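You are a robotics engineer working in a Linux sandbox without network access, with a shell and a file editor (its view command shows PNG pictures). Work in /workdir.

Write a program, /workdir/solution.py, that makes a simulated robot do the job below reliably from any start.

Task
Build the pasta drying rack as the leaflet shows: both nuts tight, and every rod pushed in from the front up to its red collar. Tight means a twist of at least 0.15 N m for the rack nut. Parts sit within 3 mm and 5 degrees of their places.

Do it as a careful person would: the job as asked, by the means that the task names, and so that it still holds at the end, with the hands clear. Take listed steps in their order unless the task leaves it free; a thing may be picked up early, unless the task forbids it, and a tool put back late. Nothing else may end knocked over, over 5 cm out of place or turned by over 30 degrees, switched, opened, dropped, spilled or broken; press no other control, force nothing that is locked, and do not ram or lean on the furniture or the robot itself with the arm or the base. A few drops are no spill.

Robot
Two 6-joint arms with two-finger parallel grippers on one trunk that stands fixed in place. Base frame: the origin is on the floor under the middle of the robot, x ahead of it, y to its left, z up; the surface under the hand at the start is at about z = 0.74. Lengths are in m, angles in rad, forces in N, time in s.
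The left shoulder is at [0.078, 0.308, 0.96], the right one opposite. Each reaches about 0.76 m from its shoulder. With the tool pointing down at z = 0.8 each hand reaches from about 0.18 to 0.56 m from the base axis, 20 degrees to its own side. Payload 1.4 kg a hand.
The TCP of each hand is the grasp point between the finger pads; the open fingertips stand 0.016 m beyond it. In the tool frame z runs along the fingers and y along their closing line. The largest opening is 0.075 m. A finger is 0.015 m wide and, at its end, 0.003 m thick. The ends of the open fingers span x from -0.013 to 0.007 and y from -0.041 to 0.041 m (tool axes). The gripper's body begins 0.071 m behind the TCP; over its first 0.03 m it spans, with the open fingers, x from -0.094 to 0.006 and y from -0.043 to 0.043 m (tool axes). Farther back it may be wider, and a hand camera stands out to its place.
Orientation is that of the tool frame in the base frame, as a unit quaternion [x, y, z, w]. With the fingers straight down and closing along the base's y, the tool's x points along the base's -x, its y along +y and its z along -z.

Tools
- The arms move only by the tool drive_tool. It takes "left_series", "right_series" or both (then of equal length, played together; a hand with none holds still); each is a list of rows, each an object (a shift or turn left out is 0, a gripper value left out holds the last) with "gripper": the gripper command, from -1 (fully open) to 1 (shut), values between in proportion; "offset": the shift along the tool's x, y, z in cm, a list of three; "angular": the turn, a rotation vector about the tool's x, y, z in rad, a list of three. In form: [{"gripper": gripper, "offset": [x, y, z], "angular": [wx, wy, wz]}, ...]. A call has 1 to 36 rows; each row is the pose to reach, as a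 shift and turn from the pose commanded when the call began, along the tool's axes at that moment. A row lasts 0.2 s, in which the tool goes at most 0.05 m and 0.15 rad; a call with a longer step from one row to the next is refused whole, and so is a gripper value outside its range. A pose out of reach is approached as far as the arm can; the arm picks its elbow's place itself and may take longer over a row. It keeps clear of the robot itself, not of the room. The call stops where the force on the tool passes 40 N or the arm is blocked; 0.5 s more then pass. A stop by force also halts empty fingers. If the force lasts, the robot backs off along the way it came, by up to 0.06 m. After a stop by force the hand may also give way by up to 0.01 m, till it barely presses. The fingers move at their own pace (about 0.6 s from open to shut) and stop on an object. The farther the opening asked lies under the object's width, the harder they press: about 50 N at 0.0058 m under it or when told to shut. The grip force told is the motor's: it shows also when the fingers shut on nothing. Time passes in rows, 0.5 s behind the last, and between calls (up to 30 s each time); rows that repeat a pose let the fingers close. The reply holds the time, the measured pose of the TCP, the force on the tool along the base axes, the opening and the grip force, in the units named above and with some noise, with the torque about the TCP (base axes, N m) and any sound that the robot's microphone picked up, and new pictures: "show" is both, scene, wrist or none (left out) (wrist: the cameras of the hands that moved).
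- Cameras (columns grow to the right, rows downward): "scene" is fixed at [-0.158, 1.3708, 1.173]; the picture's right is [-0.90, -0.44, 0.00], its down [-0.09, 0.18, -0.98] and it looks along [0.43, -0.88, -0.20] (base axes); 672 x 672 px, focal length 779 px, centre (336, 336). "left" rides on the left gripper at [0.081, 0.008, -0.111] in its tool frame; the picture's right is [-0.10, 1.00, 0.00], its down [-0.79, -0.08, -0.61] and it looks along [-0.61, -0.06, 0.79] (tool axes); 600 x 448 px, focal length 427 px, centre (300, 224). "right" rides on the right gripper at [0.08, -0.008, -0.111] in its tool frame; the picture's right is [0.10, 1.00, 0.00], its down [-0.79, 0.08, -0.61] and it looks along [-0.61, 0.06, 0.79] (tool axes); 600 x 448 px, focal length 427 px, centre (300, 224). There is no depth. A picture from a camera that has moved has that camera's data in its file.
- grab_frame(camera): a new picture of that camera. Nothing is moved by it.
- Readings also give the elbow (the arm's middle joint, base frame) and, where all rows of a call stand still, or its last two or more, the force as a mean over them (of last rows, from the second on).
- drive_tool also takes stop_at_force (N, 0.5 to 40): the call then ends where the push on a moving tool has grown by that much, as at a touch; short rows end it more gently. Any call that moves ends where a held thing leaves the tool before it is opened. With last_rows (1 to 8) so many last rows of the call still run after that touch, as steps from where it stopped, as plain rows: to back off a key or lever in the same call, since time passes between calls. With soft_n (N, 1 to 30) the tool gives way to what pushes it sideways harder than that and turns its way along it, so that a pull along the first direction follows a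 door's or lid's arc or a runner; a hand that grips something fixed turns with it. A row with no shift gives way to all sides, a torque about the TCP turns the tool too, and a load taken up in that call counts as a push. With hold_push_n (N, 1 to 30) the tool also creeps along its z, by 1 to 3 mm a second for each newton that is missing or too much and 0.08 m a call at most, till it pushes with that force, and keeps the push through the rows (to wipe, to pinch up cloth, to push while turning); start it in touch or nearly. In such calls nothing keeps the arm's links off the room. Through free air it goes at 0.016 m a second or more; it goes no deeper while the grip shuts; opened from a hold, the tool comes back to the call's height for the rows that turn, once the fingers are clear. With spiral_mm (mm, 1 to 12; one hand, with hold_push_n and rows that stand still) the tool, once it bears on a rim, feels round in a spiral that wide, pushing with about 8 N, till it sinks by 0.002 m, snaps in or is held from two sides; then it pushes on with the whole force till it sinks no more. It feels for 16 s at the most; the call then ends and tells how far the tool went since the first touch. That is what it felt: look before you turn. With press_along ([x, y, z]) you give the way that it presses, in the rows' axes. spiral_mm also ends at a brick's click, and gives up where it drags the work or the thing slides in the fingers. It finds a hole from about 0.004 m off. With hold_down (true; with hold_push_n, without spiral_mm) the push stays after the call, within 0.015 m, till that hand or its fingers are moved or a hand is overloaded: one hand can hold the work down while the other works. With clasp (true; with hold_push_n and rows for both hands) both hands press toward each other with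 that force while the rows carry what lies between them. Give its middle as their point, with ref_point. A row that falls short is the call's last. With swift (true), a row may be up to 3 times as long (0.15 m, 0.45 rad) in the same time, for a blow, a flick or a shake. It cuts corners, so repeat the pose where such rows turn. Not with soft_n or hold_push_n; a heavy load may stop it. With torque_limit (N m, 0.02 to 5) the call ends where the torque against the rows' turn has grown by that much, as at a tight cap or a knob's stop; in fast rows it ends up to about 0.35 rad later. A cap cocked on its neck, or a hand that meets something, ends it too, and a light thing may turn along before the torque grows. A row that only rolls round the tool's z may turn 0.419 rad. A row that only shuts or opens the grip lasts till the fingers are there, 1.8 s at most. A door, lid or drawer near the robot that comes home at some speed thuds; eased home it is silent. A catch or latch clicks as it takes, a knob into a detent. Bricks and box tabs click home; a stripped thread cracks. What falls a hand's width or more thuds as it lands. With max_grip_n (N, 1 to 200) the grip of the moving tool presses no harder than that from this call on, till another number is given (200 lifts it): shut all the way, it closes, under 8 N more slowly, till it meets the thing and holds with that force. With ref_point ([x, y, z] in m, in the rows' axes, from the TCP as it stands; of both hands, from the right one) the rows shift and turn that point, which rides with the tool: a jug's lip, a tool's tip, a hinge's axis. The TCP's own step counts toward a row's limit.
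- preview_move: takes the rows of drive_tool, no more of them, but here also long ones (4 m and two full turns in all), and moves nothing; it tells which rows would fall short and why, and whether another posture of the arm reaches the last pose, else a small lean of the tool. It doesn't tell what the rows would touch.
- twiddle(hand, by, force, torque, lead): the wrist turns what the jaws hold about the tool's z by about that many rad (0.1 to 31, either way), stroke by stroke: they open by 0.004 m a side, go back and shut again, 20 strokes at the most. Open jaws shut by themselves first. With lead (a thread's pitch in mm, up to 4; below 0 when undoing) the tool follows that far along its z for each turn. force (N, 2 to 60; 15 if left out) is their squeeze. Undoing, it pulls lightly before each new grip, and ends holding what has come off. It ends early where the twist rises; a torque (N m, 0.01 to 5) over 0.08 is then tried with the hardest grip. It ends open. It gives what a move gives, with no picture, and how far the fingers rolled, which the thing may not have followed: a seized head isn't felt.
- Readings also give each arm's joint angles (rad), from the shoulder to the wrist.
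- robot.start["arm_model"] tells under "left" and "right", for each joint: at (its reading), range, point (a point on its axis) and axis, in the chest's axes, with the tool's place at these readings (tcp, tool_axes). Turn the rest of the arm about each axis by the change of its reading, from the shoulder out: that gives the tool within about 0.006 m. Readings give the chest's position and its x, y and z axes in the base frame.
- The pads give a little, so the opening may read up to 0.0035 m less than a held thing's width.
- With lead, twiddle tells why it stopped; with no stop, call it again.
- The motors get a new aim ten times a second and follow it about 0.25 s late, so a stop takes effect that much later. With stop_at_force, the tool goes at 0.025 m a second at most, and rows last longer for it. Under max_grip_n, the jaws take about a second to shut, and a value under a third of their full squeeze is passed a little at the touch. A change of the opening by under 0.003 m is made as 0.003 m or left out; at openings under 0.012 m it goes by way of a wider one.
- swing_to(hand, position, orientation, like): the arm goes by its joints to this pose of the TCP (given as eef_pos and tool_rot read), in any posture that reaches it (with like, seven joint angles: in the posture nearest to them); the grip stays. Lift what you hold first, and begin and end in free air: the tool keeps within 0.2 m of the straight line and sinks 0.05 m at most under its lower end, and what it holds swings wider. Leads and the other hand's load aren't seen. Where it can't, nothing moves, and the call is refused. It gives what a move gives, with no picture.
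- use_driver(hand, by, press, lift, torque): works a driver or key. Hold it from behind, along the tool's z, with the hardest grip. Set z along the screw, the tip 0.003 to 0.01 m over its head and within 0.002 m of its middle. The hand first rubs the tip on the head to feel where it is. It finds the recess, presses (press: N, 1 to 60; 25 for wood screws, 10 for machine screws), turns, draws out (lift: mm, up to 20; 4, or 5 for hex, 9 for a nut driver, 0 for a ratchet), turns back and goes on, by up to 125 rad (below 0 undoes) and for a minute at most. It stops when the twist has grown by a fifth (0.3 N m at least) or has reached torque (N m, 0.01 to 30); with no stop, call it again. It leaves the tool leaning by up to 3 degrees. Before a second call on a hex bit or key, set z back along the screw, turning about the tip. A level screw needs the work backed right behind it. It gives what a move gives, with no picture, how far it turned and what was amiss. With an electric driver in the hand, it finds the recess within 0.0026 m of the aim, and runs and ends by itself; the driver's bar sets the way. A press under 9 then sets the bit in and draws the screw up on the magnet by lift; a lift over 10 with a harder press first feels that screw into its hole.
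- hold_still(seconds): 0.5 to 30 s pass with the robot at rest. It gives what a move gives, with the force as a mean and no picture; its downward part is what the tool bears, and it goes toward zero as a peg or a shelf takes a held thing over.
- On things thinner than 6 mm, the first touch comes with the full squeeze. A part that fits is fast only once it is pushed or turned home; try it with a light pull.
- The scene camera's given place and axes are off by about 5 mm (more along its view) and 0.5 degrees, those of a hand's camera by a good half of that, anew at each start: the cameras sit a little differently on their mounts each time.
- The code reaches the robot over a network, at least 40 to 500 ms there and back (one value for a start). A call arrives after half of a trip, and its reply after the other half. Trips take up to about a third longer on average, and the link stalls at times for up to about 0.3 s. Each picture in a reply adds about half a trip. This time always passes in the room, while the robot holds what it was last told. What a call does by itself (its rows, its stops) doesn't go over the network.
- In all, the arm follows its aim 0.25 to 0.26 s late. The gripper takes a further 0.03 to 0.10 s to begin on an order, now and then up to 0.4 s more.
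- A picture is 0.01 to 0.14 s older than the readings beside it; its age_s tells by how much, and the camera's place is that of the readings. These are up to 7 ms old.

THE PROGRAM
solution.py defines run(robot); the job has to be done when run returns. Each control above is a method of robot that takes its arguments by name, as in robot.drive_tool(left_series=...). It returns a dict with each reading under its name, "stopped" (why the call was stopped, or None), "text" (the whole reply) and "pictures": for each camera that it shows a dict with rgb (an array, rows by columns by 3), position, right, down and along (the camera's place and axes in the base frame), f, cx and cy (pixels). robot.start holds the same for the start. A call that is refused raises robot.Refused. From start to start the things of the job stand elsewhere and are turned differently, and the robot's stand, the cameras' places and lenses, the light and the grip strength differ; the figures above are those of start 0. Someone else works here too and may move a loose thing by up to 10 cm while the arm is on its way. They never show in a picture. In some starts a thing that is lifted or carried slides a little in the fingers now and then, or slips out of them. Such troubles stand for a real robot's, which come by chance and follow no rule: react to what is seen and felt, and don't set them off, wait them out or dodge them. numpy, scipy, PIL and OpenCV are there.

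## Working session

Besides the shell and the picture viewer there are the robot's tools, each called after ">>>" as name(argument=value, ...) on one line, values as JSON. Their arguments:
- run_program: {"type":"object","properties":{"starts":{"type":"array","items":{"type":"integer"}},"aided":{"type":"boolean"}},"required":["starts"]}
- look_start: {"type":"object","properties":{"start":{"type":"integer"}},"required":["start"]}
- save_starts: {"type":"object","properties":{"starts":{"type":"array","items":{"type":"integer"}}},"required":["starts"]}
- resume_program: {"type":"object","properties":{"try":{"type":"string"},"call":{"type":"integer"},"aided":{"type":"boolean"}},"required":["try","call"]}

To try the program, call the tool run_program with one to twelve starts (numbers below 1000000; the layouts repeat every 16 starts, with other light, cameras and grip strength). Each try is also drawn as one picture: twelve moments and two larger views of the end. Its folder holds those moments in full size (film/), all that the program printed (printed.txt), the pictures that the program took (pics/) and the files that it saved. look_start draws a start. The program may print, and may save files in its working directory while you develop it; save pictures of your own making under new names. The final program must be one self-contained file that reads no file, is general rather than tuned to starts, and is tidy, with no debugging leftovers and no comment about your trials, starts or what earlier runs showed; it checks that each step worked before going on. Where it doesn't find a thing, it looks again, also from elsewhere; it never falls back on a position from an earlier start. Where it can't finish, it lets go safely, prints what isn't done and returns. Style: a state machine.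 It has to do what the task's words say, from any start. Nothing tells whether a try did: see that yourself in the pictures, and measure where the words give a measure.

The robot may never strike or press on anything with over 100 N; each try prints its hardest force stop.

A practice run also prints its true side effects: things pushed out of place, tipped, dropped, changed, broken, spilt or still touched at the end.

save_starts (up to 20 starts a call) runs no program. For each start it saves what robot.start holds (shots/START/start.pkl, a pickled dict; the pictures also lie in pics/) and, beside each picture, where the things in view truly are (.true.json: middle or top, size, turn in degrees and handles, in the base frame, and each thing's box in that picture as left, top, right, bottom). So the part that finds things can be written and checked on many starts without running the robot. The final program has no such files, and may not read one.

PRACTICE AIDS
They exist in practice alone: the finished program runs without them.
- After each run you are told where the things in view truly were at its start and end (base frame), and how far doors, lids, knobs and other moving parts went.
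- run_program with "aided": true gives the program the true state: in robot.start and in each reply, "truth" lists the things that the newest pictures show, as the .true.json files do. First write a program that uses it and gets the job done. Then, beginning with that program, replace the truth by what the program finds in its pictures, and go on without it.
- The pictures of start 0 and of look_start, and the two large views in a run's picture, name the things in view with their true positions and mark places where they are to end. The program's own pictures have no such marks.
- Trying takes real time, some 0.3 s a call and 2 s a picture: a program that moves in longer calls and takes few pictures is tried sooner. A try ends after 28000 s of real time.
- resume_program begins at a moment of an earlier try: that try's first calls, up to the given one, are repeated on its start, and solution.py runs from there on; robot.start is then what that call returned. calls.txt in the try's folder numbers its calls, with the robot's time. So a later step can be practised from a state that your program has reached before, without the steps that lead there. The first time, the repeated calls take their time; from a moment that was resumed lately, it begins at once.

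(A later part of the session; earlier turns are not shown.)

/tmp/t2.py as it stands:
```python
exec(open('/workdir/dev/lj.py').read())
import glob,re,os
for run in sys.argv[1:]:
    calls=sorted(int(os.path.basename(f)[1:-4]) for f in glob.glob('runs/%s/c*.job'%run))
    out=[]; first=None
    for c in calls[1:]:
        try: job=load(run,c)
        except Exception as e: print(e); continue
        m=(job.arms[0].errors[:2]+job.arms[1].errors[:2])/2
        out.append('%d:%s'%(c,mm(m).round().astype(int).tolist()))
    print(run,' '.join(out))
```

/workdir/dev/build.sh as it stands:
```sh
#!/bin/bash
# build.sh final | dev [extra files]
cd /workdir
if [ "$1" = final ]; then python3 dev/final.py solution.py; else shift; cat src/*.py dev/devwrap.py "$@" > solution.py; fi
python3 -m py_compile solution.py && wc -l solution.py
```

```bash
cd /workdir && dev/build.sh final && dev/build.sh dev dev/hooks.py dev/xl.py
```

```text
unused in outline {'eye'}
2547 lines; over 120: []
2547 solution.py
2724 solution.py
```

>>> run_program(starts=[160,161,162,163,164,165,166,167,168,169,170,171])

```text
start 160: the program ran to its end; ended at 2104 s after 1001 calls; force stops 0; side effects: none; picture: runs/041_start160/film.png
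truly, at the start (base frame, m): rack base middle [0.381, -0.014, 0.754], turned 89.0 degrees; rack post middle [0.501, 0.163, 0.87], turned -69.0 degrees; rack post middle [0.567, -0.005, 0.87], turned -69.0 degrees; rack beam middle [0.259, 0.018, 0.752], turned -95.0 degrees; drying rod middle [0.492, 0.373, 0.759], turned -105.0 degrees; drying rod middle [0.483, 0.339, 0.759], turned -105.0 degrees; drying rod middle [0.475, 0.308, 0.759], turned -105.0 degrees; drying rod middle [0.466, 0.276, 0.759], turned -105.0 degrees; drying rod middle [0.433, -0.31, 0.759], turned -105.0 degrees; drying rod middle [0.425, -0.342, 0.759], turned -105.0 degrees; drying rod middle [0.416, -0.374, 0.759], turned -105.0 degrees; drying rod middle [0.407, -0.406, 0.759], turned -105.0 degrees; drying rod middle [0.398, -0.439, 0.759], turned -105.0 degrees; rack nut middle [0.253, 0.316, 0.75], turned -93.0 degrees; rack nut middle [0.246, -0.226, 0.75], turned -104.0 degrees; rod cradle middle [0.416, -0.374, 0.75], turned -105.0 degrees
truly, at the end (base frame, m): rack base middle [0.381, -0.014, 0.754], turned 89.0 degrees; rack post middle [0.383, 0.172, 0.872], turned -3.0 degrees; rack post middle [0.379, -0.2, 0.872], turned -3.0 degrees; rack beam middle [0.381, -0.013, 0.97], turned -91.0 degrees; drying rod middle [0.383, 0.139, 0.97], turned -90.0 degrees; drying rod middle [0.382, 0.101, 0.97], turned -91.0 degrees; drying rod middle [0.382, 0.063, 0.97], turned -91.0 degrees; drying rod middle [0.382, 0.025, 0.97], turned -91.0 degrees; drying rod middle [0.381, -0.013, 0.97], turned -91.0 degrees; drying rod middle [0.381, -0.051, 0.97], turned -91.0 degrees; drying rod middle [0.38, -0.089, 0.97], turned -90.0 degrees; drying rod middle [0.38, -0.127, 0.97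], turned -91.0 degrees; drying rod middle [0.38, -0.165, 0.97], turned -91.0 degrees; rack nut middle [0.383, 0.172, 0.992], turned -170.0 degrees; rod cradle middle [0.415, -0.376, 0.75], turned -105.0 degrees; rod cradle middle [0.482, 0.319, 0.75], turned -105.0 degrees
ROD: the rod has shifted in the hand
The rack is built.

start 161: the program ran to its end; ended at 2294 s after 1121 calls; force stops 0; side effects: none; picture: runs/041_start161/film.png
truly, at the start (base frame, m): rack base middle [0.381, 0.093, 0.754], turned -89.0 degrees; rack post middle [0.512, 0.266, 0.87], turned -83.0 degrees; rack post middle [0.533, 0.087, 0.87], turned -83.0 degrees; rack beam middle [0.247, 0.085, 0.752], turned -86.0 degrees; drying rod middle [0.349, 0.527, 0.759], turned -61.0 degrees; drying rod middle [0.366, 0.497, 0.759], turned -61.0 degrees; drying rod middle [0.382, 0.468, 0.759], turned -61.0 degrees; drying rod middle [0.398, 0.439, 0.759], turned -61.0 degrees; drying rod middle [0.428, -0.209, 0.759], turned -101.0 degrees; drying rod middle [0.421, -0.241, 0.759], turned -101.0 degrees; drying rod middle [0.415, -0.274, 0.759], turned -101.0 degrees; drying rod middle [0.408, -0.306, 0.759], turned -101.0 degrees; drying rod middle [0.402, -0.34, 0.759], turned -101.0 degrees; rack nut middle [0.214, 0.418, 0.75], turned 84.0 degrees; rack nut middle [0.211, -0.165, 0.75], turned -74.0 degrees; rod cradle middle [0.415, -0.274, 0.75], turned -101.0 degrees
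truly, at the end (base frame, m): rack base middle [0.381, 0.093, 0.754], turned -89.0 degrees; rack post middle [0.377, 0.279, 0.872], turned -90.0 degrees; rack post middle [0.386, -0.092, 0.872], turned 180.0 degrees; rack beam middle [0.381, 0.093, 0.97], turned 91.0 degrees; drying rod middle [0.378, 0.245, 0.97], turned -89.0 degrees; drying rod middle [0.379, 0.207, 0.97], turned -89.0 degrees; drying rod middle [0.379, 0.169, 0.97], turned -89.0 degrees; drying rod middle [0.38, 0.131, 0.97], turned -89.0 degrees; drying rod middle [0.381, 0.093, 0.97], turned -89.0 degrees; drying rod middle [0.382, 0.055, 0.97], turned -89.0 degrees; drying rod middle [0.383, 0.017, 0.97], turned -89.0 degrees; drying rod middle [0.384, -0.021, 0.97], turned -89.0 degrees; drying rod middle [0.385, -0.059, 0.97], turned -89.0 degrees; rack nut middle [0.377, 0.279, 0.992], turned 155.0 degrees; rod cradle middle [0.374, 0.486, 0.75], turned -61.0 degrees; rod cradle middle [0.416, -0.279, 0.75], turned -101.0 degrees
The rack is built.

start 162: the program ran to its end; ended at 2088 s after 1052 calls; force stops 0; side effects: none; picture: runs/041_start162/film.png
truly, at the start (base frame, m): rack base middle [0.447, 0.044, 0.754], turned -91.0 degrees; rack post middle [0.579, 0.178, 0.87], turned -96.0 degrees; rack post middle [0.56, -0.001, 0.87], turned -96.0 degrees; rack beam middle [0.286, 0.026, 0.752], turned -94.0 degrees; drying rod middle [0.472, 0.473, 0.759], turned -98.0 degrees; drying rod middle [0.467, 0.439, 0.759], turned -98.0 degrees; drying rod middle [0.462, 0.406, 0.759], turned -98.0 degrees; drying rod middle [0.458, 0.373, 0.759], turned -98.0 degrees; drying rod middle [0.503, -0.241, 0.759], turned -87.0 degrees; drying rod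 middle [0.505, -0.274, 0.759], turned -87.0 degrees; drying rod middle [0.506, -0.307, 0.759], turned -87.0 degrees; drying rod middle [0.508, -0.34, 0.759], turned -87.0 degrees; drying rod middle [0.51, -0.375, 0.759], turned -87.0 degrees; rack nut middle [0.326, 0.309, 0.75], turned -125.0 degrees; rack nut middle [0.341, -0.247, 0.75], turned -88.0 degrees; rod cradle middle [0.506, -0.308, 0.75], turned -87.0 degrees
truly, at the end (base frame, m): rack base middle [0.447, 0.043, 0.754], turned -91.0 degrees; rack post middle [0.451, 0.229, 0.872], turned -93.0 degrees; rack post middle [0.444, -0.142, 0.872], turned -3.0 degrees; rack beam middle [0.448, 0.043, 0.97], turned 89.0 degrees; drying rod middle [0.45, 0.195, 0.97], turned -91.0 degrees; drying rod middle [0.45, 0.157, 0.97], turned -91.0 degrees; drying rod middle [0.449, 0.119, 0.97], turned -91.0 degrees; drying rod middle [0.448, 0.081, 0.97], turned -91.0 degrees; drying rod middle [0.448, 0.043, 0.97], turned -91.0 degrees; drying rod middle [0.447, 0.005, 0.97], turned -91.0 degrees; drying rod middle [0.447, -0.033, 0.97], turned -91.0 degrees; drying rod middle [0.446, -0.071, 0.97], turned -91.0 degrees; drying rod middle [0.446, -0.109, 0.969], turned -91.0 degrees; rack nut middle [0.451, 0.229, 0.992], turned -178.0 degrees; rack nut middle [0.444, -0.142, 0.992], turned -93.0 degrees; rod cradle middle [0.466, 0.422, 0.75], turned -99.0 degrees
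The rack is built.

start 163: the program ran to its end; ended at 2368 s after 1078 calls; force stops 0; side effects: none; picture: runs/041_start163/film.png
truly, at the start (base frame, m): rack base middle [0.475, 0.031, 0.754], turned -89.0 degrees; rack post middle [0.674, 0.164, 0.87], turned -108.0 degrees; rack post middle [0.62, -0.007, 0.87], turned -108.0 degrees; rack beam middle [0.368, 0.031, 0.752], turned -85.0 degrees; drying rod middle [0.548, 0.418, 0.759], turned -90.0 degrees; drying rod middle [0.548, 0.384, 0.759], turned -90.0 degrees; drying rod middle [0.548, 0.351, 0.759], turned -90.0 degrees; drying rod middle [0.548, 0.318, 0.759], turned -90.0 degrees; drying rod middle [0.487, -0.255, 0.759], turned -82.0 degrees; drying rod middle [0.492, -0.288, 0.759], turned -82.0 degrees; drying rod middle [0.496, -0.321, 0.759], turned -82.0 degrees; drying rod middle [0.501, -0.353, 0.759], turned -82.0 degrees; drying rod middle [0.505, -0.387, 0.759], turned -82.0 degrees; rack nut middle [0.329, 0.3, 0.75], turned -79.0 degrees; rack nut middle [0.313, -0.265, 0.75], turned -97.0 degrees; rod cradle middle [0.496, -0.321, 0.75], turned -82.0 degrees
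truly, at the end (base frame, m): rack base middle [0.475, 0.031, 0.754], turned -89.0 degrees; rack post middle [0.473, 0.217, 0.872], turned -91.0 degrees; rack post middle [0.478, -0.155, 0.872], turned 179.0 degrees; rack beam middle [0.475, 0.03, 0.97], turned 91.0 degrees; drying rod middle [0.473, 0.182, 0.97], turned -89.0 degrees; drying rod middle [0.474, 0.144, 0.97], turned -89.0 degrees; drying rod middle [0.474, 0.106, 0.97], turned -89.0 degrees; drying rod middle [0.475, 0.068, 0.97], turned -89.0 degrees; drying rod middle [0.475, 0.03, 0.97], turned -89.0 degrees; drying rod middle [0.476, -0.008, 0.97], turned -89.0 degrees; drying rod middle [0.476, -0.046, 0.97], turned -89.0 degrees; drying rod middle [0.477, -0.084, 0.97], turned -89.0 degrees; drying rod middle [0.477, -0.122, 0.97], turned -89.0 degrees; rack nut middle [0.473, 0.217, 0.992], turned 8.0 degrees; rod cradle middle [0.498, -0.324, 0.75], turned -82.0 degrees; rod cradle middle [0.55, 0.37, 0.75], turned -90.0 degrees
NUT: the nut is not where it was
The rack is built.

start 164: the program ran to its end; ended at 2189 s after 1051 calls; force stops 0; side effects: none; picture: runs/041_start164/film.png
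truly, at the start (base frame, m): rack base middle [0.47, 0.021, 0.754], turned -85.0 degrees; rack post middle [0.682, 0.083, 0.87], turned -113.0 degrees; rack post middle [0.611, -0.083, 0.87], turned -113.0 degrees; rack beam middle [0.323, 0.028, 0.752], turned 95.0 degrees; drying rod middle [0.522, 0.4, 0.759], turned -94.0 degrees; drying rod middle [0.52, 0.366, 0.759], turned -94.0 degrees; drying rod middle [0.518, 0.333, 0.759], turned -94.0 degrees; drying rod middle [0.515, 0.3, 0.759], turned -94.0 degrees; drying rod middle [0.474, -0.314, 0.759], turned -91.0 degrees; drying rod middle [0.474, -0.347, 0.759], turned -91.0 degrees; drying rod middle [0.473, -0.38, 0.759], turned -91.0 degrees; drying rod middle [0.472, -0.413, 0.759], turned -91.0 degrees; drying rod middle [0.471, -0.447, 0.759], turned -91.0 degrees; rack nut middle [0.344, 0.312, 0.75], turned -88.0 degrees; rack nut middle [0.389, -0.234, 0.75], turned 46.0 degrees; rod cradle middle [0.473, -0.381, 0.75], turned -91.0 degrees
truly, at the end (base frame, m): rack base middle [0.47, 0.021, 0.754], turned -85.0 degrees; rack post middle [0.453, 0.207, 0.872], turned -86.0 degrees; rack post middle [0.487, -0.164, 0.872], turned -176.0 degrees; rack beam middle [0.471, 0.021, 0.97], turned -85.0 degrees; drying rod middle [0.457, 0.173, 0.97], turned -85.0 degrees; drying rod middle [0.46, 0.135, 0.97], turned -85.0 degrees; drying rod middle [0.464, 0.097, 0.97], turned -85.0 degrees; drying rod middle [0.467, 0.059, 0.97], turned -85.0 degrees; drying rod middle [0.471, 0.021, 0.97], turned -85.0 degrees; drying rod middle [0.474, -0.016, 0.97], turned -85.0 degrees; drying rod middle [0.477, -0.054, 0.97], turned -85.0 degrees; drying rod middle [0.481, -0.092, 0.97], turned -85.0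 degrees; drying rod middle [0.484, -0.13, 0.97], turned -85.0 degrees; rack nut middle [0.454, 0.207, 0.992], turned -86.0 degrees; rack nut middle [0.487, -0.164, 0.992], turned 91.0 degrees; rod cradle middle [0.474, -0.381, 0.75], turned -91.0 degrees
The rack is built.

start 165: the program ran to its end; ended at 2294 s after 1168 calls; force stops 0; side effects: none; picture: runs/041_start165/film.png
truly, at the start (base frame, m): rack base middle [0.368, 0.14, 0.754], turned -90.0 degrees; rack post middle [0.587, 0.223, 0.87], turned -107.0 degrees; rack post middle [0.534, 0.051, 0.87], turned -107.0 degrees; rack beam middle [0.243, 0.123, 0.752], turned -100.0 degrees; drying rod middle [0.369, 0.548, 0.759], turned -79.0 degrees; drying rod middle [0.376, 0.514, 0.759], turned -79.0 degrees; drying rod middle [0.382, 0.482, 0.759], turned -79.0 degrees; drying rod middle [0.388, 0.449, 0.759], turned -79.0 degrees; drying rod middle [0.439, -0.142, 0.759], turned -106.0 degrees; drying rod middle [0.43, -0.173, 0.759], turned -106.0 degrees; drying rod middle [0.421, -0.205, 0.759], turned -106.0 degrees; drying rod middle [0.413, -0.237, 0.759], turned -106.0 degrees; drying rod middle [0.403, -0.27, 0.759], turned -106.0 degrees; rack nut middle [0.198, 0.451, 0.75], turned -92.0 degrees; rod cradle middle [0.421, -0.206, 0.75], turned -106.0 degrees; post rest middle [0.561, 0.137, 0.753], turned -107.0 degrees
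truly, at the end (base frame, m): rack base middle [0.398, 0.14, 0.754], turned -94.0 degrees; rack post middle [0.412, 0.325, 0.872], turned -96.0 degrees; rack post middle [0.384, -0.046, 0.872], turned 174.0 degrees; rack beam middle [0.399, 0.14, 0.97], turned 86.0 degrees; drying rod middle [0.41, 0.291, 0.97], turned -94.0 degrees; drying rod middle [0.407, 0.253, 0.97], turned -94.0 degrees; drying rod middle [0.404, 0.216, 0.97], turned -94.0 degrees; drying rod middle [0.401, 0.178, 0.97], turned -94.0 degrees; drying rod middle [0.399, 0.14, 0.97], turned -94.0 degrees; drying rod middle [0.396, 0.102, 0.97], turned -95.0 degrees; drying rod middle [0.393, 0.064, 0.97], turned -94.0 degrees; drying rod middle [0.39, 0.026, 0.97], turned -94.0 degrees; drying rod middle [0.387, -0.012, 0.97], turned -94.0 degrees; rack nut middle [0.412, 0.325, 0.992], turned -71.0 degrees; rack nut middle [0.384, -0.046, 0.992], turned -122.0 degrees; rod cradle middle [0.384, 0.494, 0.75], turned -78.0 degrees
The rack is built.

start 166: the program ran to its end; ended at 2139 s after 1036 calls; force stops 0; side effects: none; picture: runs/041_start166/film.png
truly, at the start (base frame, m): rack base middle [0.395, 0.039, 0.754], turned -92.0 degrees; rack post middle [0.513, 0.151, 0.87], turned -88.0 degrees; rack post middle [0.519, -0.029, 0.87], turned -88.0 degrees; rack beam middle [0.263, 0.085, 0.752], turned -101.0 degrees; drying rod middle [0.367, 0.463, 0.759], turned -73.0 degrees; drying rod middle [0.377, 0.43, 0.759], turned -73.0 degrees; drying rod middle [0.387, 0.399, 0.759], turned -73.0 degrees; drying rod middle [0.397, 0.367, 0.759], turned -73.0 degrees; drying rod middle [0.415, -0.256, 0.759], turned -92.0 degrees; drying rod middle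 [0.414, -0.289, 0.759], turned -92.0 degrees; drying rod middle [0.413, -0.322, 0.759], turned -92.0 degrees; drying rod middle [0.412, -0.355, 0.759], turned -92.0 degrees; drying rod middle [0.411, -0.389, 0.759], turned -92.0 degrees; rack nut middle [0.227, 0.335, 0.75], turned -93.0 degrees; rack nut middle [0.279, -0.17, 0.75], turned -102.0 degrees; rod cradle middle [0.382, 0.415, 0.75], turned -73.0 degrees
truly, at the end (base frame, m): rack base middle [0.395, 0.038, 0.754], turned -92.0 degrees; rack post middle [0.4, 0.224, 0.872], turned -94.0 degrees; rack post middle [0.389, -0.148, 0.872], turned -4.0 degrees; rack beam middle [0.395, 0.038, 0.97], turned 88.0 degrees; drying rod middle [0.399, 0.19, 0.969], turned -92.0 degrees; drying rod middle [0.398, 0.152, 0.97], turned -92.0 degrees; drying rod middle [0.397, 0.114, 0.969], turned -92.0 degrees; drying rod middle [0.396, 0.076, 0.969], turned -92.0 degrees; drying rod middle [0.395, 0.038, 0.97], turned -91.0 degrees; drying rod middle [0.393, 0.0, 0.97], turned -91.0 degrees; drying rod middle [0.393, -0.038, 0.97], turned -92.0 degrees; drying rod middle [0.391, -0.076, 0.97], turned -92.0 degrees; drying rod middle [0.39, -0.114, 0.97], turned -92.0 degrees; rack nut middle [0.4, 0.224, 0.992], turned -173.0 degrees; rod cradle middle [0.386, 0.417, 0.75], turned -73.0 degrees; rod cradle middle [0.416, -0.323, 0.75], turned -92.0 degrees
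The rack is built.

start 167: the program ran to its end; ended at 2116 s after 1047 calls; force stops 0; side effects: none; picture: runs/041_start167/film.png
truly, at the start (base frame, m): rack base middle [0.377, -0.053, 0.754], turned -101.0 degrees; rack post middle [0.52, 0.04, 0.87], turned -90.0 degrees; rack post middle [0.52, -0.14, 0.87], turned -90.0 degrees; rack beam middle [0.607, -0.143, 0.752], turned -83.0 degrees; drying rod middle [0.427, 0.342, 0.759], turned -82.0 degrees; drying rod middle [0.432, 0.308, 0.759], turned -82.0 degrees; drying rod middle [0.437, 0.275, 0.759], turned -82.0 degrees; drying rod middle [0.442, 0.242, 0.759], turned -82.0 degrees; drying rod middle [0.395, -0.351, 0.759], turned -91.0 degrees; drying rod middle [0.395, -0.384, 0.759], turned -91.0 degrees; drying rod middle [0.394, -0.417, 0.759], turned -91.0 degrees; drying rod middle [0.393, -0.45, 0.759], turned -91.0 degrees; drying rod middle [0.393, -0.484, 0.759], turned -91.0 degrees; rack nut middle [0.23, 0.258, 0.75], turned -68.0 degrees; rack nut middle [0.218, -0.356, 0.75], turned -121.0 degrees; rod cradle middle [0.394, -0.417, 0.75], turned -91.0 degrees
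truly, at the end (base frame, m): rack base middle [0.377, -0.053, 0.754], turned -101.0 degrees; rack post middle [0.412, 0.13, 0.872], turned -103.0 degrees; rack post middle [0.341, -0.235, 0.872], turned -13.0 degrees; rack beam middle [0.377, -0.053, 0.97], turned 79.0 degrees; drying rod middle [0.406, 0.096, 0.97], turned -101.0 degrees; drying rod middle [0.398, 0.059, 0.97], turned -101.0 degrees; drying rod middle [0.391, 0.021, 0.97], turned -101.0 degrees; drying rod middle [0.384, -0.016, 0.97], turned -101.0 degrees; drying rod middle [0.377, -0.053, 0.97], turned -101.0 degrees; drying rod middle [0.369, -0.091, 0.97], turned -101.0 degrees; drying rod middle [0.362, -0.128, 0.97], turned -101.0 degrees; drying rod middle [0.355, -0.165, 0.97], turned -101.0 degrees; drying rod middle [0.348, -0.202, 0.97], turned -101.0 degrees; rack nut middle [0.412, 0.13, 0.992], turned -159.0 degrees; rod cradle middle [0.395, -0.417, 0.75], turned -91.0 degrees; rod cradle middle [0.436, 0.293, 0.75], turned -81.0 degrees
NUT: the nut is not where it was
The rack is built.

start 168: the program ran to its end; ended at 2365 s after 1153 calls; force stops 0; side effects: none; picture: runs/041_start168/film.png
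truly, at the start (base frame, m): rack base middle [0.392, 0.006, 0.754], turned -86.0 degrees; rack post middle [0.542, 0.054, 0.87], turned -86.0 degrees; rack post middle [0.553, -0.126, 0.87], turned -86.0 degrees; rack beam middle [0.246, 0.007, 0.752], turned -90.0 degrees; drying rod middle [0.476, 0.424, 0.759], turned -84.0 degrees; drying rod middle [0.479, 0.39, 0.759], turned -84.0 degrees; drying rod middle [0.482, 0.357, 0.759], turned -84.0 degrees; drying rod middle [0.486, 0.325, 0.759], turned -84.0 degrees; drying rod middle [0.5, -0.274, 0.759], turned -107.0 degrees; drying rod middle [0.49, -0.306, 0.759], turned -107.0 degrees; drying rod middle [0.481, -0.337, 0.759], turned -107.0 degrees; drying rod middle [0.471, -0.369, 0.759], turned -107.0 degrees; drying rod middle [0.461, -0.402, 0.759], turned -107.0 degrees; rack nut middle [0.291, 0.293, 0.75], turned -115.0 degrees; rack nut middle [0.266, -0.25, 0.75], turned -114.0 degrees; rod cradle middle [0.481, 0.375, 0.75], turned -84.0 degrees
truly, at the end (base frame, m): rack base middle [0.392, 0.006, 0.754], turned -86.0 degrees; rack post middle [0.378, 0.191, 0.872], turned -177.0 degrees; rack post middle [0.406, -0.179, 0.872], turned -87.0 degrees; rack beam middle [0.393, 0.006, 0.97], turned -86.0 degrees; drying rod middle [0.382, 0.157, 0.97], turned -86.0 degrees; drying rod middle [0.384, 0.119, 0.97], turned -86.0 degrees; drying rod middle [0.387, 0.081, 0.97], turned -86.0 degrees; drying rod middle [0.39, 0.044, 0.97], turned -86.0 degrees; drying rod middle [0.393, 0.006, 0.97], turned -86.0 degrees; drying rod middle [0.396, -0.032, 0.97], turned -86.0 degrees; drying rod middle [0.399, -0.07, 0.97], turned -86.0 degrees; drying rod middle [0.401, -0.108, 0.97], turned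 -86.0 degrees; drying rod middle [0.404, -0.146, 0.97], turned -86.0 degrees; rack nut middle [0.379, 0.191, 0.992], turned 157.0 degrees; rack nut middle [0.407, -0.179, 0.992], turned -173.0 degrees; rod cradle middle [0.484, 0.381, 0.75], turned -86.0 degrees
BEAM: the left arm finds no way to a pose
The rack is built.

start 169: the program ran to its end; ended at 2218 s after 1073 calls; force stops 0; side effects: none; picture: runs/041_start169/film.png
truly, at the start (base frame, m): rack base middle [0.442, 0.152, 0.754], turned 94.0 degrees; rack post middle [0.648, 0.208, 0.87], turned -110.0 degrees; rack post middle [0.587, 0.039, 0.87], turned -110.0 degrees; rack beam middle [0.303, 0.15, 0.752], turned -91.0 degrees; drying rod middle [0.457, 0.555, 0.759], turned -80.0 degrees; drying rod middle [0.463, 0.521, 0.759], turned -80.0 degrees; drying rod middle [0.469, 0.489, 0.759], turned -80.0 degrees; drying rod middle [0.475, 0.457, 0.759], turned -80.0 degrees; drying rod middle [0.487, -0.14, 0.759], turned -101.0 degrees; drying rod middle [0.48, -0.173, 0.759], turned -101.0 degrees; drying rod middle [0.474, -0.205, 0.759], turned -101.0 degrees; drying rod middle [0.468, -0.238, 0.759], turned -101.0 degrees; drying rod middle [0.462, -0.271, 0.759], turned -101.0 degrees; rack nut middle [0.288, 0.45, 0.75], turned -78.0 degrees; rack nut middle [0.297, -0.151, 0.75], turned -102.0 degrees; rod cradle middle [0.474, -0.206, 0.75], turned -101.0 degrees
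truly, at the end (base frame, m): rack base middle [0.442, 0.152, 0.754], turned 94.0 degrees; rack post middle [0.427, 0.337, 0.872], turned -87.0 degrees; rack post middle [0.456, -0.034, 0.872], turned -177.0 degrees; rack beam middle [0.442, 0.152, 0.97], turned 95.0 degrees; drying rod middle [0.43, 0.304, 0.97], turned -85.0 degrees; drying rod middle [0.433, 0.266, 0.97], turned -85.0 degrees; drying rod middle [0.436, 0.228, 0.97], turned -85.0 degrees; drying rod middle [0.439, 0.19, 0.97], turned -85.0 degrees; drying rod middle [0.442, 0.152, 0.97], turned -85.0 degrees; drying rod middle [0.445, 0.115, 0.97], turned -85.0 degrees; drying rod middle [0.448, 0.077, 0.97], turned -85.0 degrees; drying rod middle [0.451, 0.039, 0.969], turned -85.0 degrees; drying rod middle [0.454, 0.001, 0.969], turned -85.0 degrees; rack nut middle [0.427, 0.337, 0.992], turned -117.0 degrees; rack nut middle [0.456, -0.034, 0.992], turned -140.0 degrees; rod cradle middle [0.467, 0.505, 0.75], turned -80.0 degrees
The rack is built.

start 170: the program ran to its end; ended at 2355 s after 1051 calls; force stops 0; side effects: none; picture: runs/041_start170/film.png
truly, at the start (base frame, m): rack base middle [0.474, 0.03, 0.754], turned -89.0 degrees; rack post middle [0.643, 0.094, 0.87], turned -100.0 degrees; rack post middle [0.611, -0.084, 0.87], turned -100.0 degrees; rack beam middle [0.373, -0.021, 0.752], turned -91.0 degrees; drying rod middle [0.532, 0.418, 0.759], turned -89.0 degrees; drying rod middle [0.533, 0.384, 0.759], turned -89.0 degrees; drying rod middle [0.534, 0.351, 0.759], turned -89.0 degrees; drying rod middle [0.534, 0.318, 0.759], turned -89.0 degrees; drying rod middle [0.584, -0.284, 0.759], turned -101.0 degrees; drying rod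 middle [0.578, -0.316, 0.759], turned -101.0 degrees; drying rod middle [0.571, -0.349, 0.759], turned -101.0 degrees; drying rod middle [0.565, -0.381, 0.759], turned -101.0 degrees; drying rod middle [0.559, -0.415, 0.759], turned -101.0 degrees; rack nut middle [0.375, 0.22, 0.75], turned 28.0 degrees; rack nut middle [0.375, -0.291, 0.75], turned 158.0 degrees; rod cradle middle [0.533, 0.368, 0.75], turned -89.0 degrees
truly, at the end (base frame, m): rack base middle [0.474, 0.03, 0.754], turned -89.0 degrees; rack post middle [0.47, 0.216, 0.872], turned -90.0 degrees; rack post middle [0.479, -0.156, 0.872], turned -90.0 degrees; rack beam middle [0.475, 0.029, 0.97], turned 91.0 degrees; drying rod middle [0.471, 0.181, 0.97], turned -89.0 degrees; drying rod middle [0.472, 0.143, 0.97], turned -89.0 degrees; drying rod middle [0.473, 0.105, 0.97], turned -89.0 degrees; drying rod middle [0.473, 0.067, 0.97], turned -89.0 degrees; drying rod middle [0.475, 0.03, 0.97], turned -89.0 degrees; drying rod middle [0.476, -0.008, 0.97], turned -89.0 degrees; drying rod middle [0.476, -0.046, 0.97], turned -89.0 degrees; drying rod middle [0.477, -0.085, 0.97], turned -89.0 degrees; drying rod middle [0.478, -0.122, 0.97], turned -89.0 degrees; rack nut middle [0.47, 0.216, 0.992], turned 33.0 degrees; rack nut middle [0.479, -0.156, 0.992], turned 174.0 degrees; rod cradle middle [0.534, 0.372, 0.75], turned -90.0 degrees
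The rack is built.

start 171: the program ran to its end; ended at 2149 s after 1023 calls; force stops 0; side effects: none; picture: runs/041_start171/film.png
truly, at the start (base frame, m): rack base middle [0.471, 0.001, 0.754], turned -88.0 degrees; rack post middle [0.679, 0.055, 0.87], turned -106.0 degrees; rack post middle [0.629, -0.118, 0.87], turned -106.0 degrees; rack beam middle [0.345, -0.023, 0.752], turned -98.0 degrees; drying rod middle [0.552, 0.382, 0.759], turned -103.0 degrees; drying rod middle [0.544, 0.349, 0.759], turned -103.0 degrees; drying rod middle [0.537, 0.316, 0.759], turned -103.0 degrees; drying rod middle [0.529, 0.284, 0.759], turned -103.0 degrees; drying rod middle [0.538, -0.284, 0.759], turned -71.0 degrees; drying rod middle [0.549, -0.315, 0.759], turned -71.0 degrees; drying rod middle [0.559, -0.347, 0.759], turned -71.0 degrees; drying rod middle [0.57, -0.378, 0.759], turned -71.0 degrees; drying rod middle [0.582, -0.41, 0.759], turned -71.0 degrees; rack nut middle [0.315, 0.245, 0.75], turned 73.0 degrees; rack nut middle [0.361, -0.328, 0.75], turned -60.0 degrees; rod cradle middle [0.541, 0.333, 0.75], turned -103.0 degrees
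truly, at the end (base frame, m): rack base middle [0.471, 0.001, 0.754], turned -88.0 degrees; rack post middle [0.463, 0.187, 0.872], turned -90.0 degrees; rack post middle [0.478, -0.185, 0.872], turned -90.0 degrees; rack beam middle [0.47, 0.001, 0.97], turned 92.0 degrees; drying rod middle [0.464, 0.153, 0.97], turned -88.0 degrees; drying rod middle [0.466, 0.115, 0.97], turned -88.0 degrees; drying rod middle [0.467, 0.077, 0.97], turned -88.0 degrees; drying rod middle [0.469, 0.039, 0.97], turned -88.0 degrees; drying rod middle [0.47, 0.001, 0.97], turned -88.0 degrees; drying rod middle [0.472, -0.037, 0.97], turned -88.0 degrees; drying rod middle [0.473, -0.075, 0.97], turned -88.0 degrees; drying rod middle [0.475, -0.113, 0.97], turned -88.0 degrees; drying rod middle [0.476, -0.15, 0.97], turned -88.0 degrees; rack nut middle [0.463, 0.187, 0.992], turned 16.0 degrees; rack nut middle [0.478, -0.185, 0.992], turned -26.0 degrees; rod cradle middle [0.54, 0.332, 0.75], turned -103.0 degrees
The rack is built.
```

```bash
cd /workdir && grep -h "^check nut" runs/041_start1{60,61,63,66,67}/dbg.txt; grep -H "^recovered" runs/041*/dbg.txt; grep -n -B22 -A12 "SETBACK" runs/041_start160/dbg.txt | cut -c1-220; grep -n -B14 -A14 "SETBACK" runs/041_start168/dbg.txt | cut -c1-220; python3 /tmp/t2.py $(cd runs; ls -d 041_*) | tail -30
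```

```text
check nut (49, 59, 63) 0.4
check nut (72, 82, 83) 0.4
check nut (37, 54, 55) 0.2
check nut (62, 82, 84) 0.5
check nut (50, 56, 62) 0.6
check nut (50, 65, 69) 0.1
check nut (48, 57, 57) 0.2
check nut (44, 66, 67) 0.4
check nut (44, 47, 50) 1.0
check nut (43, 50, 52) 0.9
runs/041_start160/dbg.txt:recovered rod [4.7 0.  0.2] [-0.05  0.13  0.01] (99, 114, 152) from (83, 97, 136)
runs/041_start160/dbg.txt:recovered rod [-0.8 -0.6 -6.6] [-0.    5.47 -0.46] (93, 103, 107) from (40, 74, 98)
runs/041_start161/dbg.txt:recovered rod [ 4.7  0.1 -0. ] [-0.11  0.03  0.03] (109, 125, 153) from (93, 113, 141)
runs/041_start161/dbg.txt:recovered rod [ 0.6 -0.5  2.9] [-0.01 -1.74 -0.34] (58, 69, 83) from (46, 68, 84)
runs/041_start161/dbg.txt:recovered rod [3.5 0.1 0.5] [ 0.07 -0.08 -0.  ] (91, 108, 155) from (76, 97, 140)
runs/041_start161/dbg.txt:recovered rod [4.5 0.2 0.6] [ 0.01 -0.2   0.04] (97, 115, 145) from (79, 99, 132)
runs/041_start162/dbg.txt:recovered beam [ 1.7  1.1 -0.5] [ 0.24 -0.18  0.6 ] (47, 60, 60) from (41, 58, 58)
runs/041_start162/dbg.txt:recovered rod [ 3.6 -0.2  1. ] [-0.01 -0.24 -0.04] (142, 156, 175) from (117, 137, 162)
runs/041_start162/dbg.txt:recovered rod [ 5.9 -0.   0.2] [ 0.   -0.04  0.01] (101, 112, 145) from (77, 95, 132)
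runs/041_start163/dbg.txt:recovered rod [ 5.  -0.1 -0.1] [-0.11 -0.09 -0.08] (80, 89, 105) from (66, 81, 98)
runs/041_start163/dbg.txt:recovered rod [-0.4 -0.1 -0.5] [-0.01  0.29 -0.03] (127, 141, 170) from (114, 140, 169)
runs/041_start164/dbg.txt:recovered rod [4.8 0.5 0.2] [ 0.18 -0.01  0.02] (104, 132, 157) from (89, 109, 146)
runs/041_start164/dbg.txt:recovered rod [-3.3 -0.3  0.1] [-0.05 -0.06 -0.01] (47, 74, 85) from (37, 65, 70)
runs/041_start164/dbg.txt:recovered rod [1.3 0.2 0.4] [-0.01 -0.05  0.03] (90, 113, 145) from (78, 101, 135)
runs/041_start165/dbg.txt:recovered rod [ 4.5 -0.3  0.1] [ 0.    0.05 -0.02] (124, 135, 178) from (95, 118, 164)
runs/041_start166/dbg.txt:recovered rod [ 6.5 -0.3  0.4] [-0.01 -0.04 -0.02] (101, 106, 126) from (78, 88, 114)
runs/041_start167/dbg.txt:recovered rod [ 4.4 -0.7  0.9] [-0.01 -0.1   0.03] (104, 112, 156) from (86, 94, 145)
runs/041_start167/dbg.txt:recovered rod [ 4.  -0.5  1. ] [ 0.01 -0.09  0.05] (104, 119, 161) from (85, 101, 154)
runs/041_start168/dbg.txt:recovered rod [-3.8 -0.7  1.8] [ 0.07 -1.19 -0.25] (38, 41, 48) from (33, 43, 55)
runs/041_start168/dbg.txt:recovered rod [ 7.5  0.7 -0. ] [-0.07  0.03  0.01] (90, 106, 129) from (78, 98, 123)
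runs/041_start168/dbg.txt:recovered rod [ 3.4  0.3 -0.1] [ 0.   -0.01 -0.02] (99, 119, 147) from (73, 93, 124)
runs/041_start168/dbg.txt:recovered rod [ 1.7 -0.4  2.5] [ 0.02 -1.41 -0.3 ] (40, 45, 61) from (31, 48, 66)
runs/041_start168/dbg.txt:recovered rod [4.4 0.3 0.1] [ 0.    0.01 -0.01] (103, 114, 135) from (93, 107, 129)
runs/041_start168/dbg.txt:recovered rod [ 6.5  0.7 -0.1] [-0.    0.06 -0.01] (68, 89, 106) from (54, 79, 99)
runs/041_start168/dbg.txt:recovered rod [-3.7 -0.2  0.6] [ 0.11 -0.16  0.01] (111, 126, 154) from (96, 130, 164)
runs/041_start168/dbg.txt:recovered rod [3.6 0.3 0.8] [ 0.07 -0.06  0.01] (94, 117, 164) from (85, 107, 152)
runs/041_start169/dbg.txt:recovered beam [-1.1  0.4 -0.1] [0.17 0.05 0.26] (85, 99, 99) from (60, 83, 99)
runs/041_start169/dbg.txt:recovered rod [ 0.2 -0.4  1.8] [ 0.07 -1.32 -0.26] (106, 119, 154) from (59, 105, 156)
runs/041_start169/dbg.txt:recovered rod [4.7 0.9 0.3] [0.03 0.08 0.14] (127, 144, 144) from (106, 137, 138)
runs/041_start170/dbg.txt:recovered rod [ 7.5  0.3 -0. ] [-0.    0.05  0.02] (100, 108, 142) from (82, 92, 138)
runs/041_start170/dbg.txt:recovered rod [ 6.2  0.1 -0.2] [-0.    0.08 -0.01] (93, 121, 123) from (74, 95, 111)
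runs/041_start170/dbg.txt:recovered rod [ 6.5  0.  -0.2] [-0.    0.04 -0.03] (100, 125, 164) from (79, 106, 148)
runs/041_start171/dbg.txt:recovered post [  3.9  -2.6 -20.5] [-0.82 -1.75  0.17] (100, 102, 109) from (90, 102, 114)
runs/041_start171/dbg.txt:recovered beam [ 0.4 -2.1 -1.7] [-2.14 -1.9   1.88] (97, 102, 107) from (49, 88, 109)
556-stage -1.5 sway 0.9 out 0.3 [ 0.6 -0.5 -0.1]
557-  pic 215 c854 right jump [ 0.1 -0.   0.1] [ 0.   -0.03 -0.04] 0.5s beam:33/42/55 post:17/17/17 nut:20/30/30
558-  pic 216 c855 left jump [0.1 0.1 0. ] [ 0.07 -0.    0.07] 0.4s base:27/27/27 beam:58/59/74 rest:59/60/66 post:20/20/23 nut:20/24/26
559-  pic 217 c856 scene jump [-0.  0.  0.] [ 0. -0.  0.] 0.2s base:48/52/52 beam:13/19/54 rest:95/95/95 post:86/86/86,68/68/69 nut:28/30/30
560-released rod [(53, 60, 78), (69, 70, 70), (21, 29, 49)] [-0.1  0.2 -0.2] [ 0.   -0.12 -0.19]
561-===== ROD call 856 t 1825.9
562-pick rod left cost 0.00 [-42.   0.   5.] 30.0
563-  pic 218 c858 left jump [ 0.   0.7 -0.1] [0.1  0.01 0.07] 0.1s base:8/8/8 rest:67/67/76
564-confirm rod (77, 81, 81)
565-  pic 219 c860 left jump [ 0.   0.2 -0.2] [-0.01 -0.    0.  ] 0.1s base:5/5/5 rest:46/47/66
566-confirm rod (77, 83, 83)
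567-grasp rod left width 8.9 miss [ 2.6 -0.8  0.3]
568-  pic 220 c867 left jump [-0.3  0.  -0.1] [-0.01  0.07 -0.  ] 0.3s base:5/5/5 rest:52/52/68 rod:30/34/34
569-rod 0.076 left roll 0.0
570-  pic 221 c871 left jump [-0.1  0.3 -0. ] [0.09 0.05 0.01] 0.7s base:59/61/61 beam:25/30/39 rest:50/51/53 post:78/80/82,51/51/51 nut:14/20/20,2/2/2 rod:11/28/35
571-  pic 222 c872 scene jump [-0.  0. -0.] [-0.  0. -0.] 0.6s base:49/52/52 beam:27/34/66 rest:95/95/95 post:86/86/86,63/63/66 nut:27/30/30,24/30/30 rod:29/46/63
572-  pic 223 c873 right jump [ 0.1  0.  -0. ] [ 0.01 -0.05 -0.02] 0.1s base:4/4/4
573-recovered rod [-0.8 -0.6 -6.6] [-0.    5.47 -0.46] (93, 103, 107) from (40, 74, 98)
574-  pic 224 c874 scene jump [-0.  0.  0.] [ 0.  0. -0.] 0.5s base:48/52/52 beam:27/36/70 rest:95/95/95 post:86/86/86,63/63/67 nut:26/30/30,24/30/30 rod:54/59/63
575-doubts [2.]
576-watch right off 24.07 rise 22 0.11
577-  pic 225 c876 right jump [-0.1 -0.1  0. ] [ 0.    0.05 -0.07] 0.3s base:8/8/8 beam:29/29/41 rest:2/2/7 nut:25/29/29 rod:30/31/31
578:!!!!! SETBACK ROD the rod has shifted in the hand call 876
579-===== RECOVER call 876 t 1883.0
580-  pic 226 c881 left jump [-0.  0. -0.] [0.02 0.02 0.02] 0.9s base:60/61/61 beam:26/32/41 rest:46/46/51 post:75/80/82,49/49/50 nut:14/19/20 rod:40/43/43
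581-  pic 227 c882 scene jump [-0.  0.  0.] [ 0.  0. -0.] 0.2s base:50/52/52 beam:26/35/70 rest:95/95/95 post:86/86/86,61/61/65 nut:28/30/30,24/30/30 rod:58/65/70
582-===== ROD call 882 t 1893.3
583-rod 0.076 left roll 0.0
584-  pic 228 c884 left jump [ 0.1  0.3 -0.1] [ 0.1  -0.02  0.01] 0.8s base:54/56/56 beam:7/11/13 rest:56/58/59 post:75/80/83,41/41/42 nut:20/29/31,6/8/8 rod:32/36/43
585-  pic 229 c885 scene jump [-0. -0. -0.] [-0.  0. -0.] 0.3s base:49/52/52 beam:28/35/66 rest:95/95/95 post:86/86/86,62/62/66 nut:26/30/30,24/30/30 rod:41/48/64
586-doubts [1.7]
587-watch right off 24.07 rise 22 0.11
588-  pic 230 c887 right jump [-0.1 -0.   0.1] [ 0.01  0.03 -0.05] 0.4s base:8/8/8 beam:29/29/41 rest:4/4/7 nut:24/29/29 rod:30/33/33
589-  pic 231 c891 right jump [-0. -0.  0.] [-0.    0.01 -0.02] 0.2s base:8/8/8 beam:29/29/41 rest:5/5/9 nut:24/29/29 rod:29/30/33
590-line up rod 0.6
95-===== BEAM call 147 t 316.0
96-hand-over options 36 5 151 [5.42, 2.21, 5.4, 2.29, 3.51]
97-hand-over options 35 1 151 [2.98]
98-hand-over options 30 1 151 [5.36]
99-hand-over options 29 6 151 [1.84, 2.84, 5.86, 2.74, 3.58, 2.85]
100-pick beam right cost 0.49 [40.  0.  7.] 0.0
101-  pic 32 c153 right jump [0.1 0.  0. ] [ 0.01 -0.01  0.02] 0.1s beam:44/44/53
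102-confirm beam (44, 44, 53)
103-  pic 33 c155 right jump [-0.  0. -0.] [-0.01 -0.    0.  ] 0.1s beam:35/35/44
104-confirm beam (35, 35, 44)
105-grasp beam right width 30.0 miss [-2.  -1.9  0.5]
106-  pic 34 c160 right jump [-0.   0.2  0.1] [ 0.05 -0.02  0.03] 0.2s beam:8/12/17 post:13/13/13
107-  pic 35 c162 right jump [-0.1  0.2 -0. ] [0.12 0.06 0.11] 0.2s beam:12/12/12 post:57/58/66
108-  pic 36 c163 scene jump [ 0.  -0.1 -0.2] [-0.   -0.01 -0.  ] 0.3s base:45/51/53 beam:53/59/59 rest:66/66/66 post:39/40/40,79/83/92 nut:27/28/28,26/26/26
109:!!!!! SETBACK BEAM the left arm finds no way to a pose call 164
110-===== RECOVER call 164 t 385.1
111-  pic 37 c167 right jump [0.1 0.1 0.1] [ 0.04 -0.    0.03] 0.2s beam:13/13/13 post:56/57/64
112-  pic 38 c168 scene jump [ 0.  -0.  -0.1] [-0. -0. -0.] 0.3s base:45/49/51 beam:53/56/59 rest:70/70/70 post:41/41/42,78/82/92 nut:27/28/28,26/26/26
113-===== BEAM call 168 t 410.9
114-hand-over options 30 6 151 [4.68, 4.23, 2.34, 4.72, 4.38, 5.7]
115-  pic 39 c170 right jump [ 0.4 -0.2  0. ] [ 0.03 -0.04 -0.05] 0.1s beam:7/12/12 post:40/41/43
116-  pic 40 c171 scene jump [-0.  0.  0.] [ 0. -0. -0.] 0.3s base:42/46/48 beam:20/22/47 rest:70/70/70 post:41/42/42,37/37/50 nut:27/28/28,26/26/26
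117-  pic 41 c174 left jump [-0.3 -0.5 -0.6] [-0.13  0.08 -0.21] 0.3s base:41/41/41 beam:63/67/67 rest:35/36/36 post:64/65/65,2/4/4
118-confirm beam (63, 67, 67)
119-  pic 42 c176 left jump [ 0.1 -0.1 -0. ] [-0.13 -0.01 -0.08] 0.2s base:31/31/31 beam:56/57/57 rest:30/32/32 post:64/65/65,1/1/1
120-confirm beam (56, 57, 57)
121-grasp beam left width 23.7 miss [-0.3  1.3  0.2]
122-  pic 43 c182 left jump [0.1 0.2 0.5] [ 0.06  0.03 -0.08] 0.4s base:18/18/18 beam:36/38/38 rest:1/1/1 post:69/69/69,9/9/9
123-  pic 44 c185 left jump [-0.1  0.  -0.1] [0.12 0.07 0.02] 0.3s beam:33/38/38 rest:24/24/24
041_start160 39:[3, 0] 85:[2, 0] 126:[2, 0] 195:[2, 0] 231:[2, 0] 346:[2, 0] 381:[2, 0] 470:[2, 0] 527:[2, 0] 590:[2, 0] 643:[2, 0] 695:[2, 0] 747:[1, 0] 799:[1, 0] 856:[1, 0] 876:[1, 0] 882:[1, 0] 921:[1, 0] 983:[1, 0]
041_start161 39:[0, -1] 83:[1, -1] 123:[1, -2] 193:[1, -2] 254:[1, -1] 370:[1, -1] 430:[0, -1] 549:[0, -1] 613:[0, -1] 678:[0, -1] 739:[0, -1] 796:[0, -1] 862:[0, -1] 923:[0, -1] 976:[0, -1] 1045:[0, -1] 1103:[0, -1]
041_start162 39:[1, 0] 84:[1, 0] 127:[1, 0] 188:[1, 0] 220:[1, 0] 335:[1, 0] 371:[1, 0] 496:[1, 0] 551:[2, 0] 616:[2, 0] 673:[2, 0] 726:[2, 0] 775:[2, 0] 853:[2, 0] 910:[2, 0] 972:[2, 0] 1034:[2, 0]
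041_start163 39:[3, 0] 80:[3, 0] 129:[3, 0] 196:[4, 0] 200:[4, 0] 206:[4, 0] 215:[4, 0] 253:[3, 0] 371:[3, 0] 409:[3, 0] 523:[3, 0] 586:[3, 0] 638:[3, 0] 698:[3, 0] 755:[3, 0] 808:[3, 0] 887:[3, 0] 943:[3, 0] 1001:[3, 0] 1060:[3, 0]
041_start164 39:[7, -1] 82:[7, -1] 127:[7, -1] 190:[7, -1] 227:[7, -1] 341:[7, -1] 379:[7, -1] 514:[7, -1] 572:[7, -2] 620:[6, -1] 683:[6, -1] 741:[6, -2] 793:[6, -2] 848:[6, -1] 916:[6, -1] 976:[5, -1] 1033:[5, -1]
041_start165 39:[2, -1] 58:[4, -1] 110:[4, -1] 165:[5, -1] 227:[5, -1] 298:[4, 0] 422:[4, 0] 458:[4, 0] 574:[4, 0] 627:[4, 0] 685:[4, 0] 744:[4, 0] 804:[4, 0] 874:[3, 0] 943:[3, 0] 1017:[3, 0] 1083:[3, 0] 1150:[3, 0]
041_start166 39:[5, 0] 84:[5, -1] 131:[5, -1] 193:[5, -1] 235:[5, 0] 358:[5, 0] 398:[5, 0] 516:[5, -1] 575:[5, -1] 631:[4, -1] 687:[3, -1] 739:[2, -1] 794:[2, -1] 859:[1, -1] 911:[0, -1] 968:[0, -1] 1018:[0, -1]
041_start167 39:[5, -1] 93:[5, -1] 129:[5, -1] 198:[5, -1] 202:[5, -1] 207:[5, -1] 217:[5, -1] 263:[5, -1] 378:[5, -1] 416:[5, -1] 539:[5, -1] 595:[5, -1] 645:[5, -1] 699:[5, -1] 756:[5, -1] 815:[5, -1] 870:[4, -1] 921:[4, -1] 974:[4, -1] 1029:[4, -1]
041_start168 39:[4, -1] 104:[4, -1] 147:[4, -1] 164:[4, -1] 168:[4, -1] 222:[4, -1] 265:[4, -1] 402:[4, -1] 447:[4, -1] 561:[4, -1] 614:[4, -1] 675:[3, -1] 753:[3, -1] 809:[2, -1] 877:[2, -1] 948:[2, -1] 1012:[2, -1] 1076:[2, -1] 1135:[1, -1]
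041_start169 39:[4, 0] 83:[4, 0] 131:[4, 0] 204:[5, 0] 240:[5, 0] 353:[5, 0] 390:[5, 0] 504:[5, 0] 566:[5, 0] 617:[5, 0] 671:[5, 0] 722:[4, 0] 776:[4, 0] 835:[4, 0] 918:[4, 0] 974:[3, -1] 1055:[3, 0]
041_start170 39:[7, 0] 83:[8, 0] 127:[8, 0] 194:[8, 0] 232:[8, 0] 361:[8, 0] 395:[8, 0] 509:[8, 0] 563:[8, 0] 622:[8, 0] 679:[7, 0] 744:[7, 0] 802:[7, 0] 863:[7, 0] 925:[6, 0] 975:[6, 0] 1033:[6, 0]
041_start171 39:[0, -2] 88:[1, -2] 130:[0, -1] 200:[0, -1] 237:[0, -1] 352:[0, -1] 391:[1, -1] 510:[1, -1] 563:[1, -1] 618:[1, -1] 669:[1, 0] 727:[1, 0] 790:[2, 0] 847:[1, 0] 897:[1, 0] 950:[1, 0] 1005:[1, 0]
```

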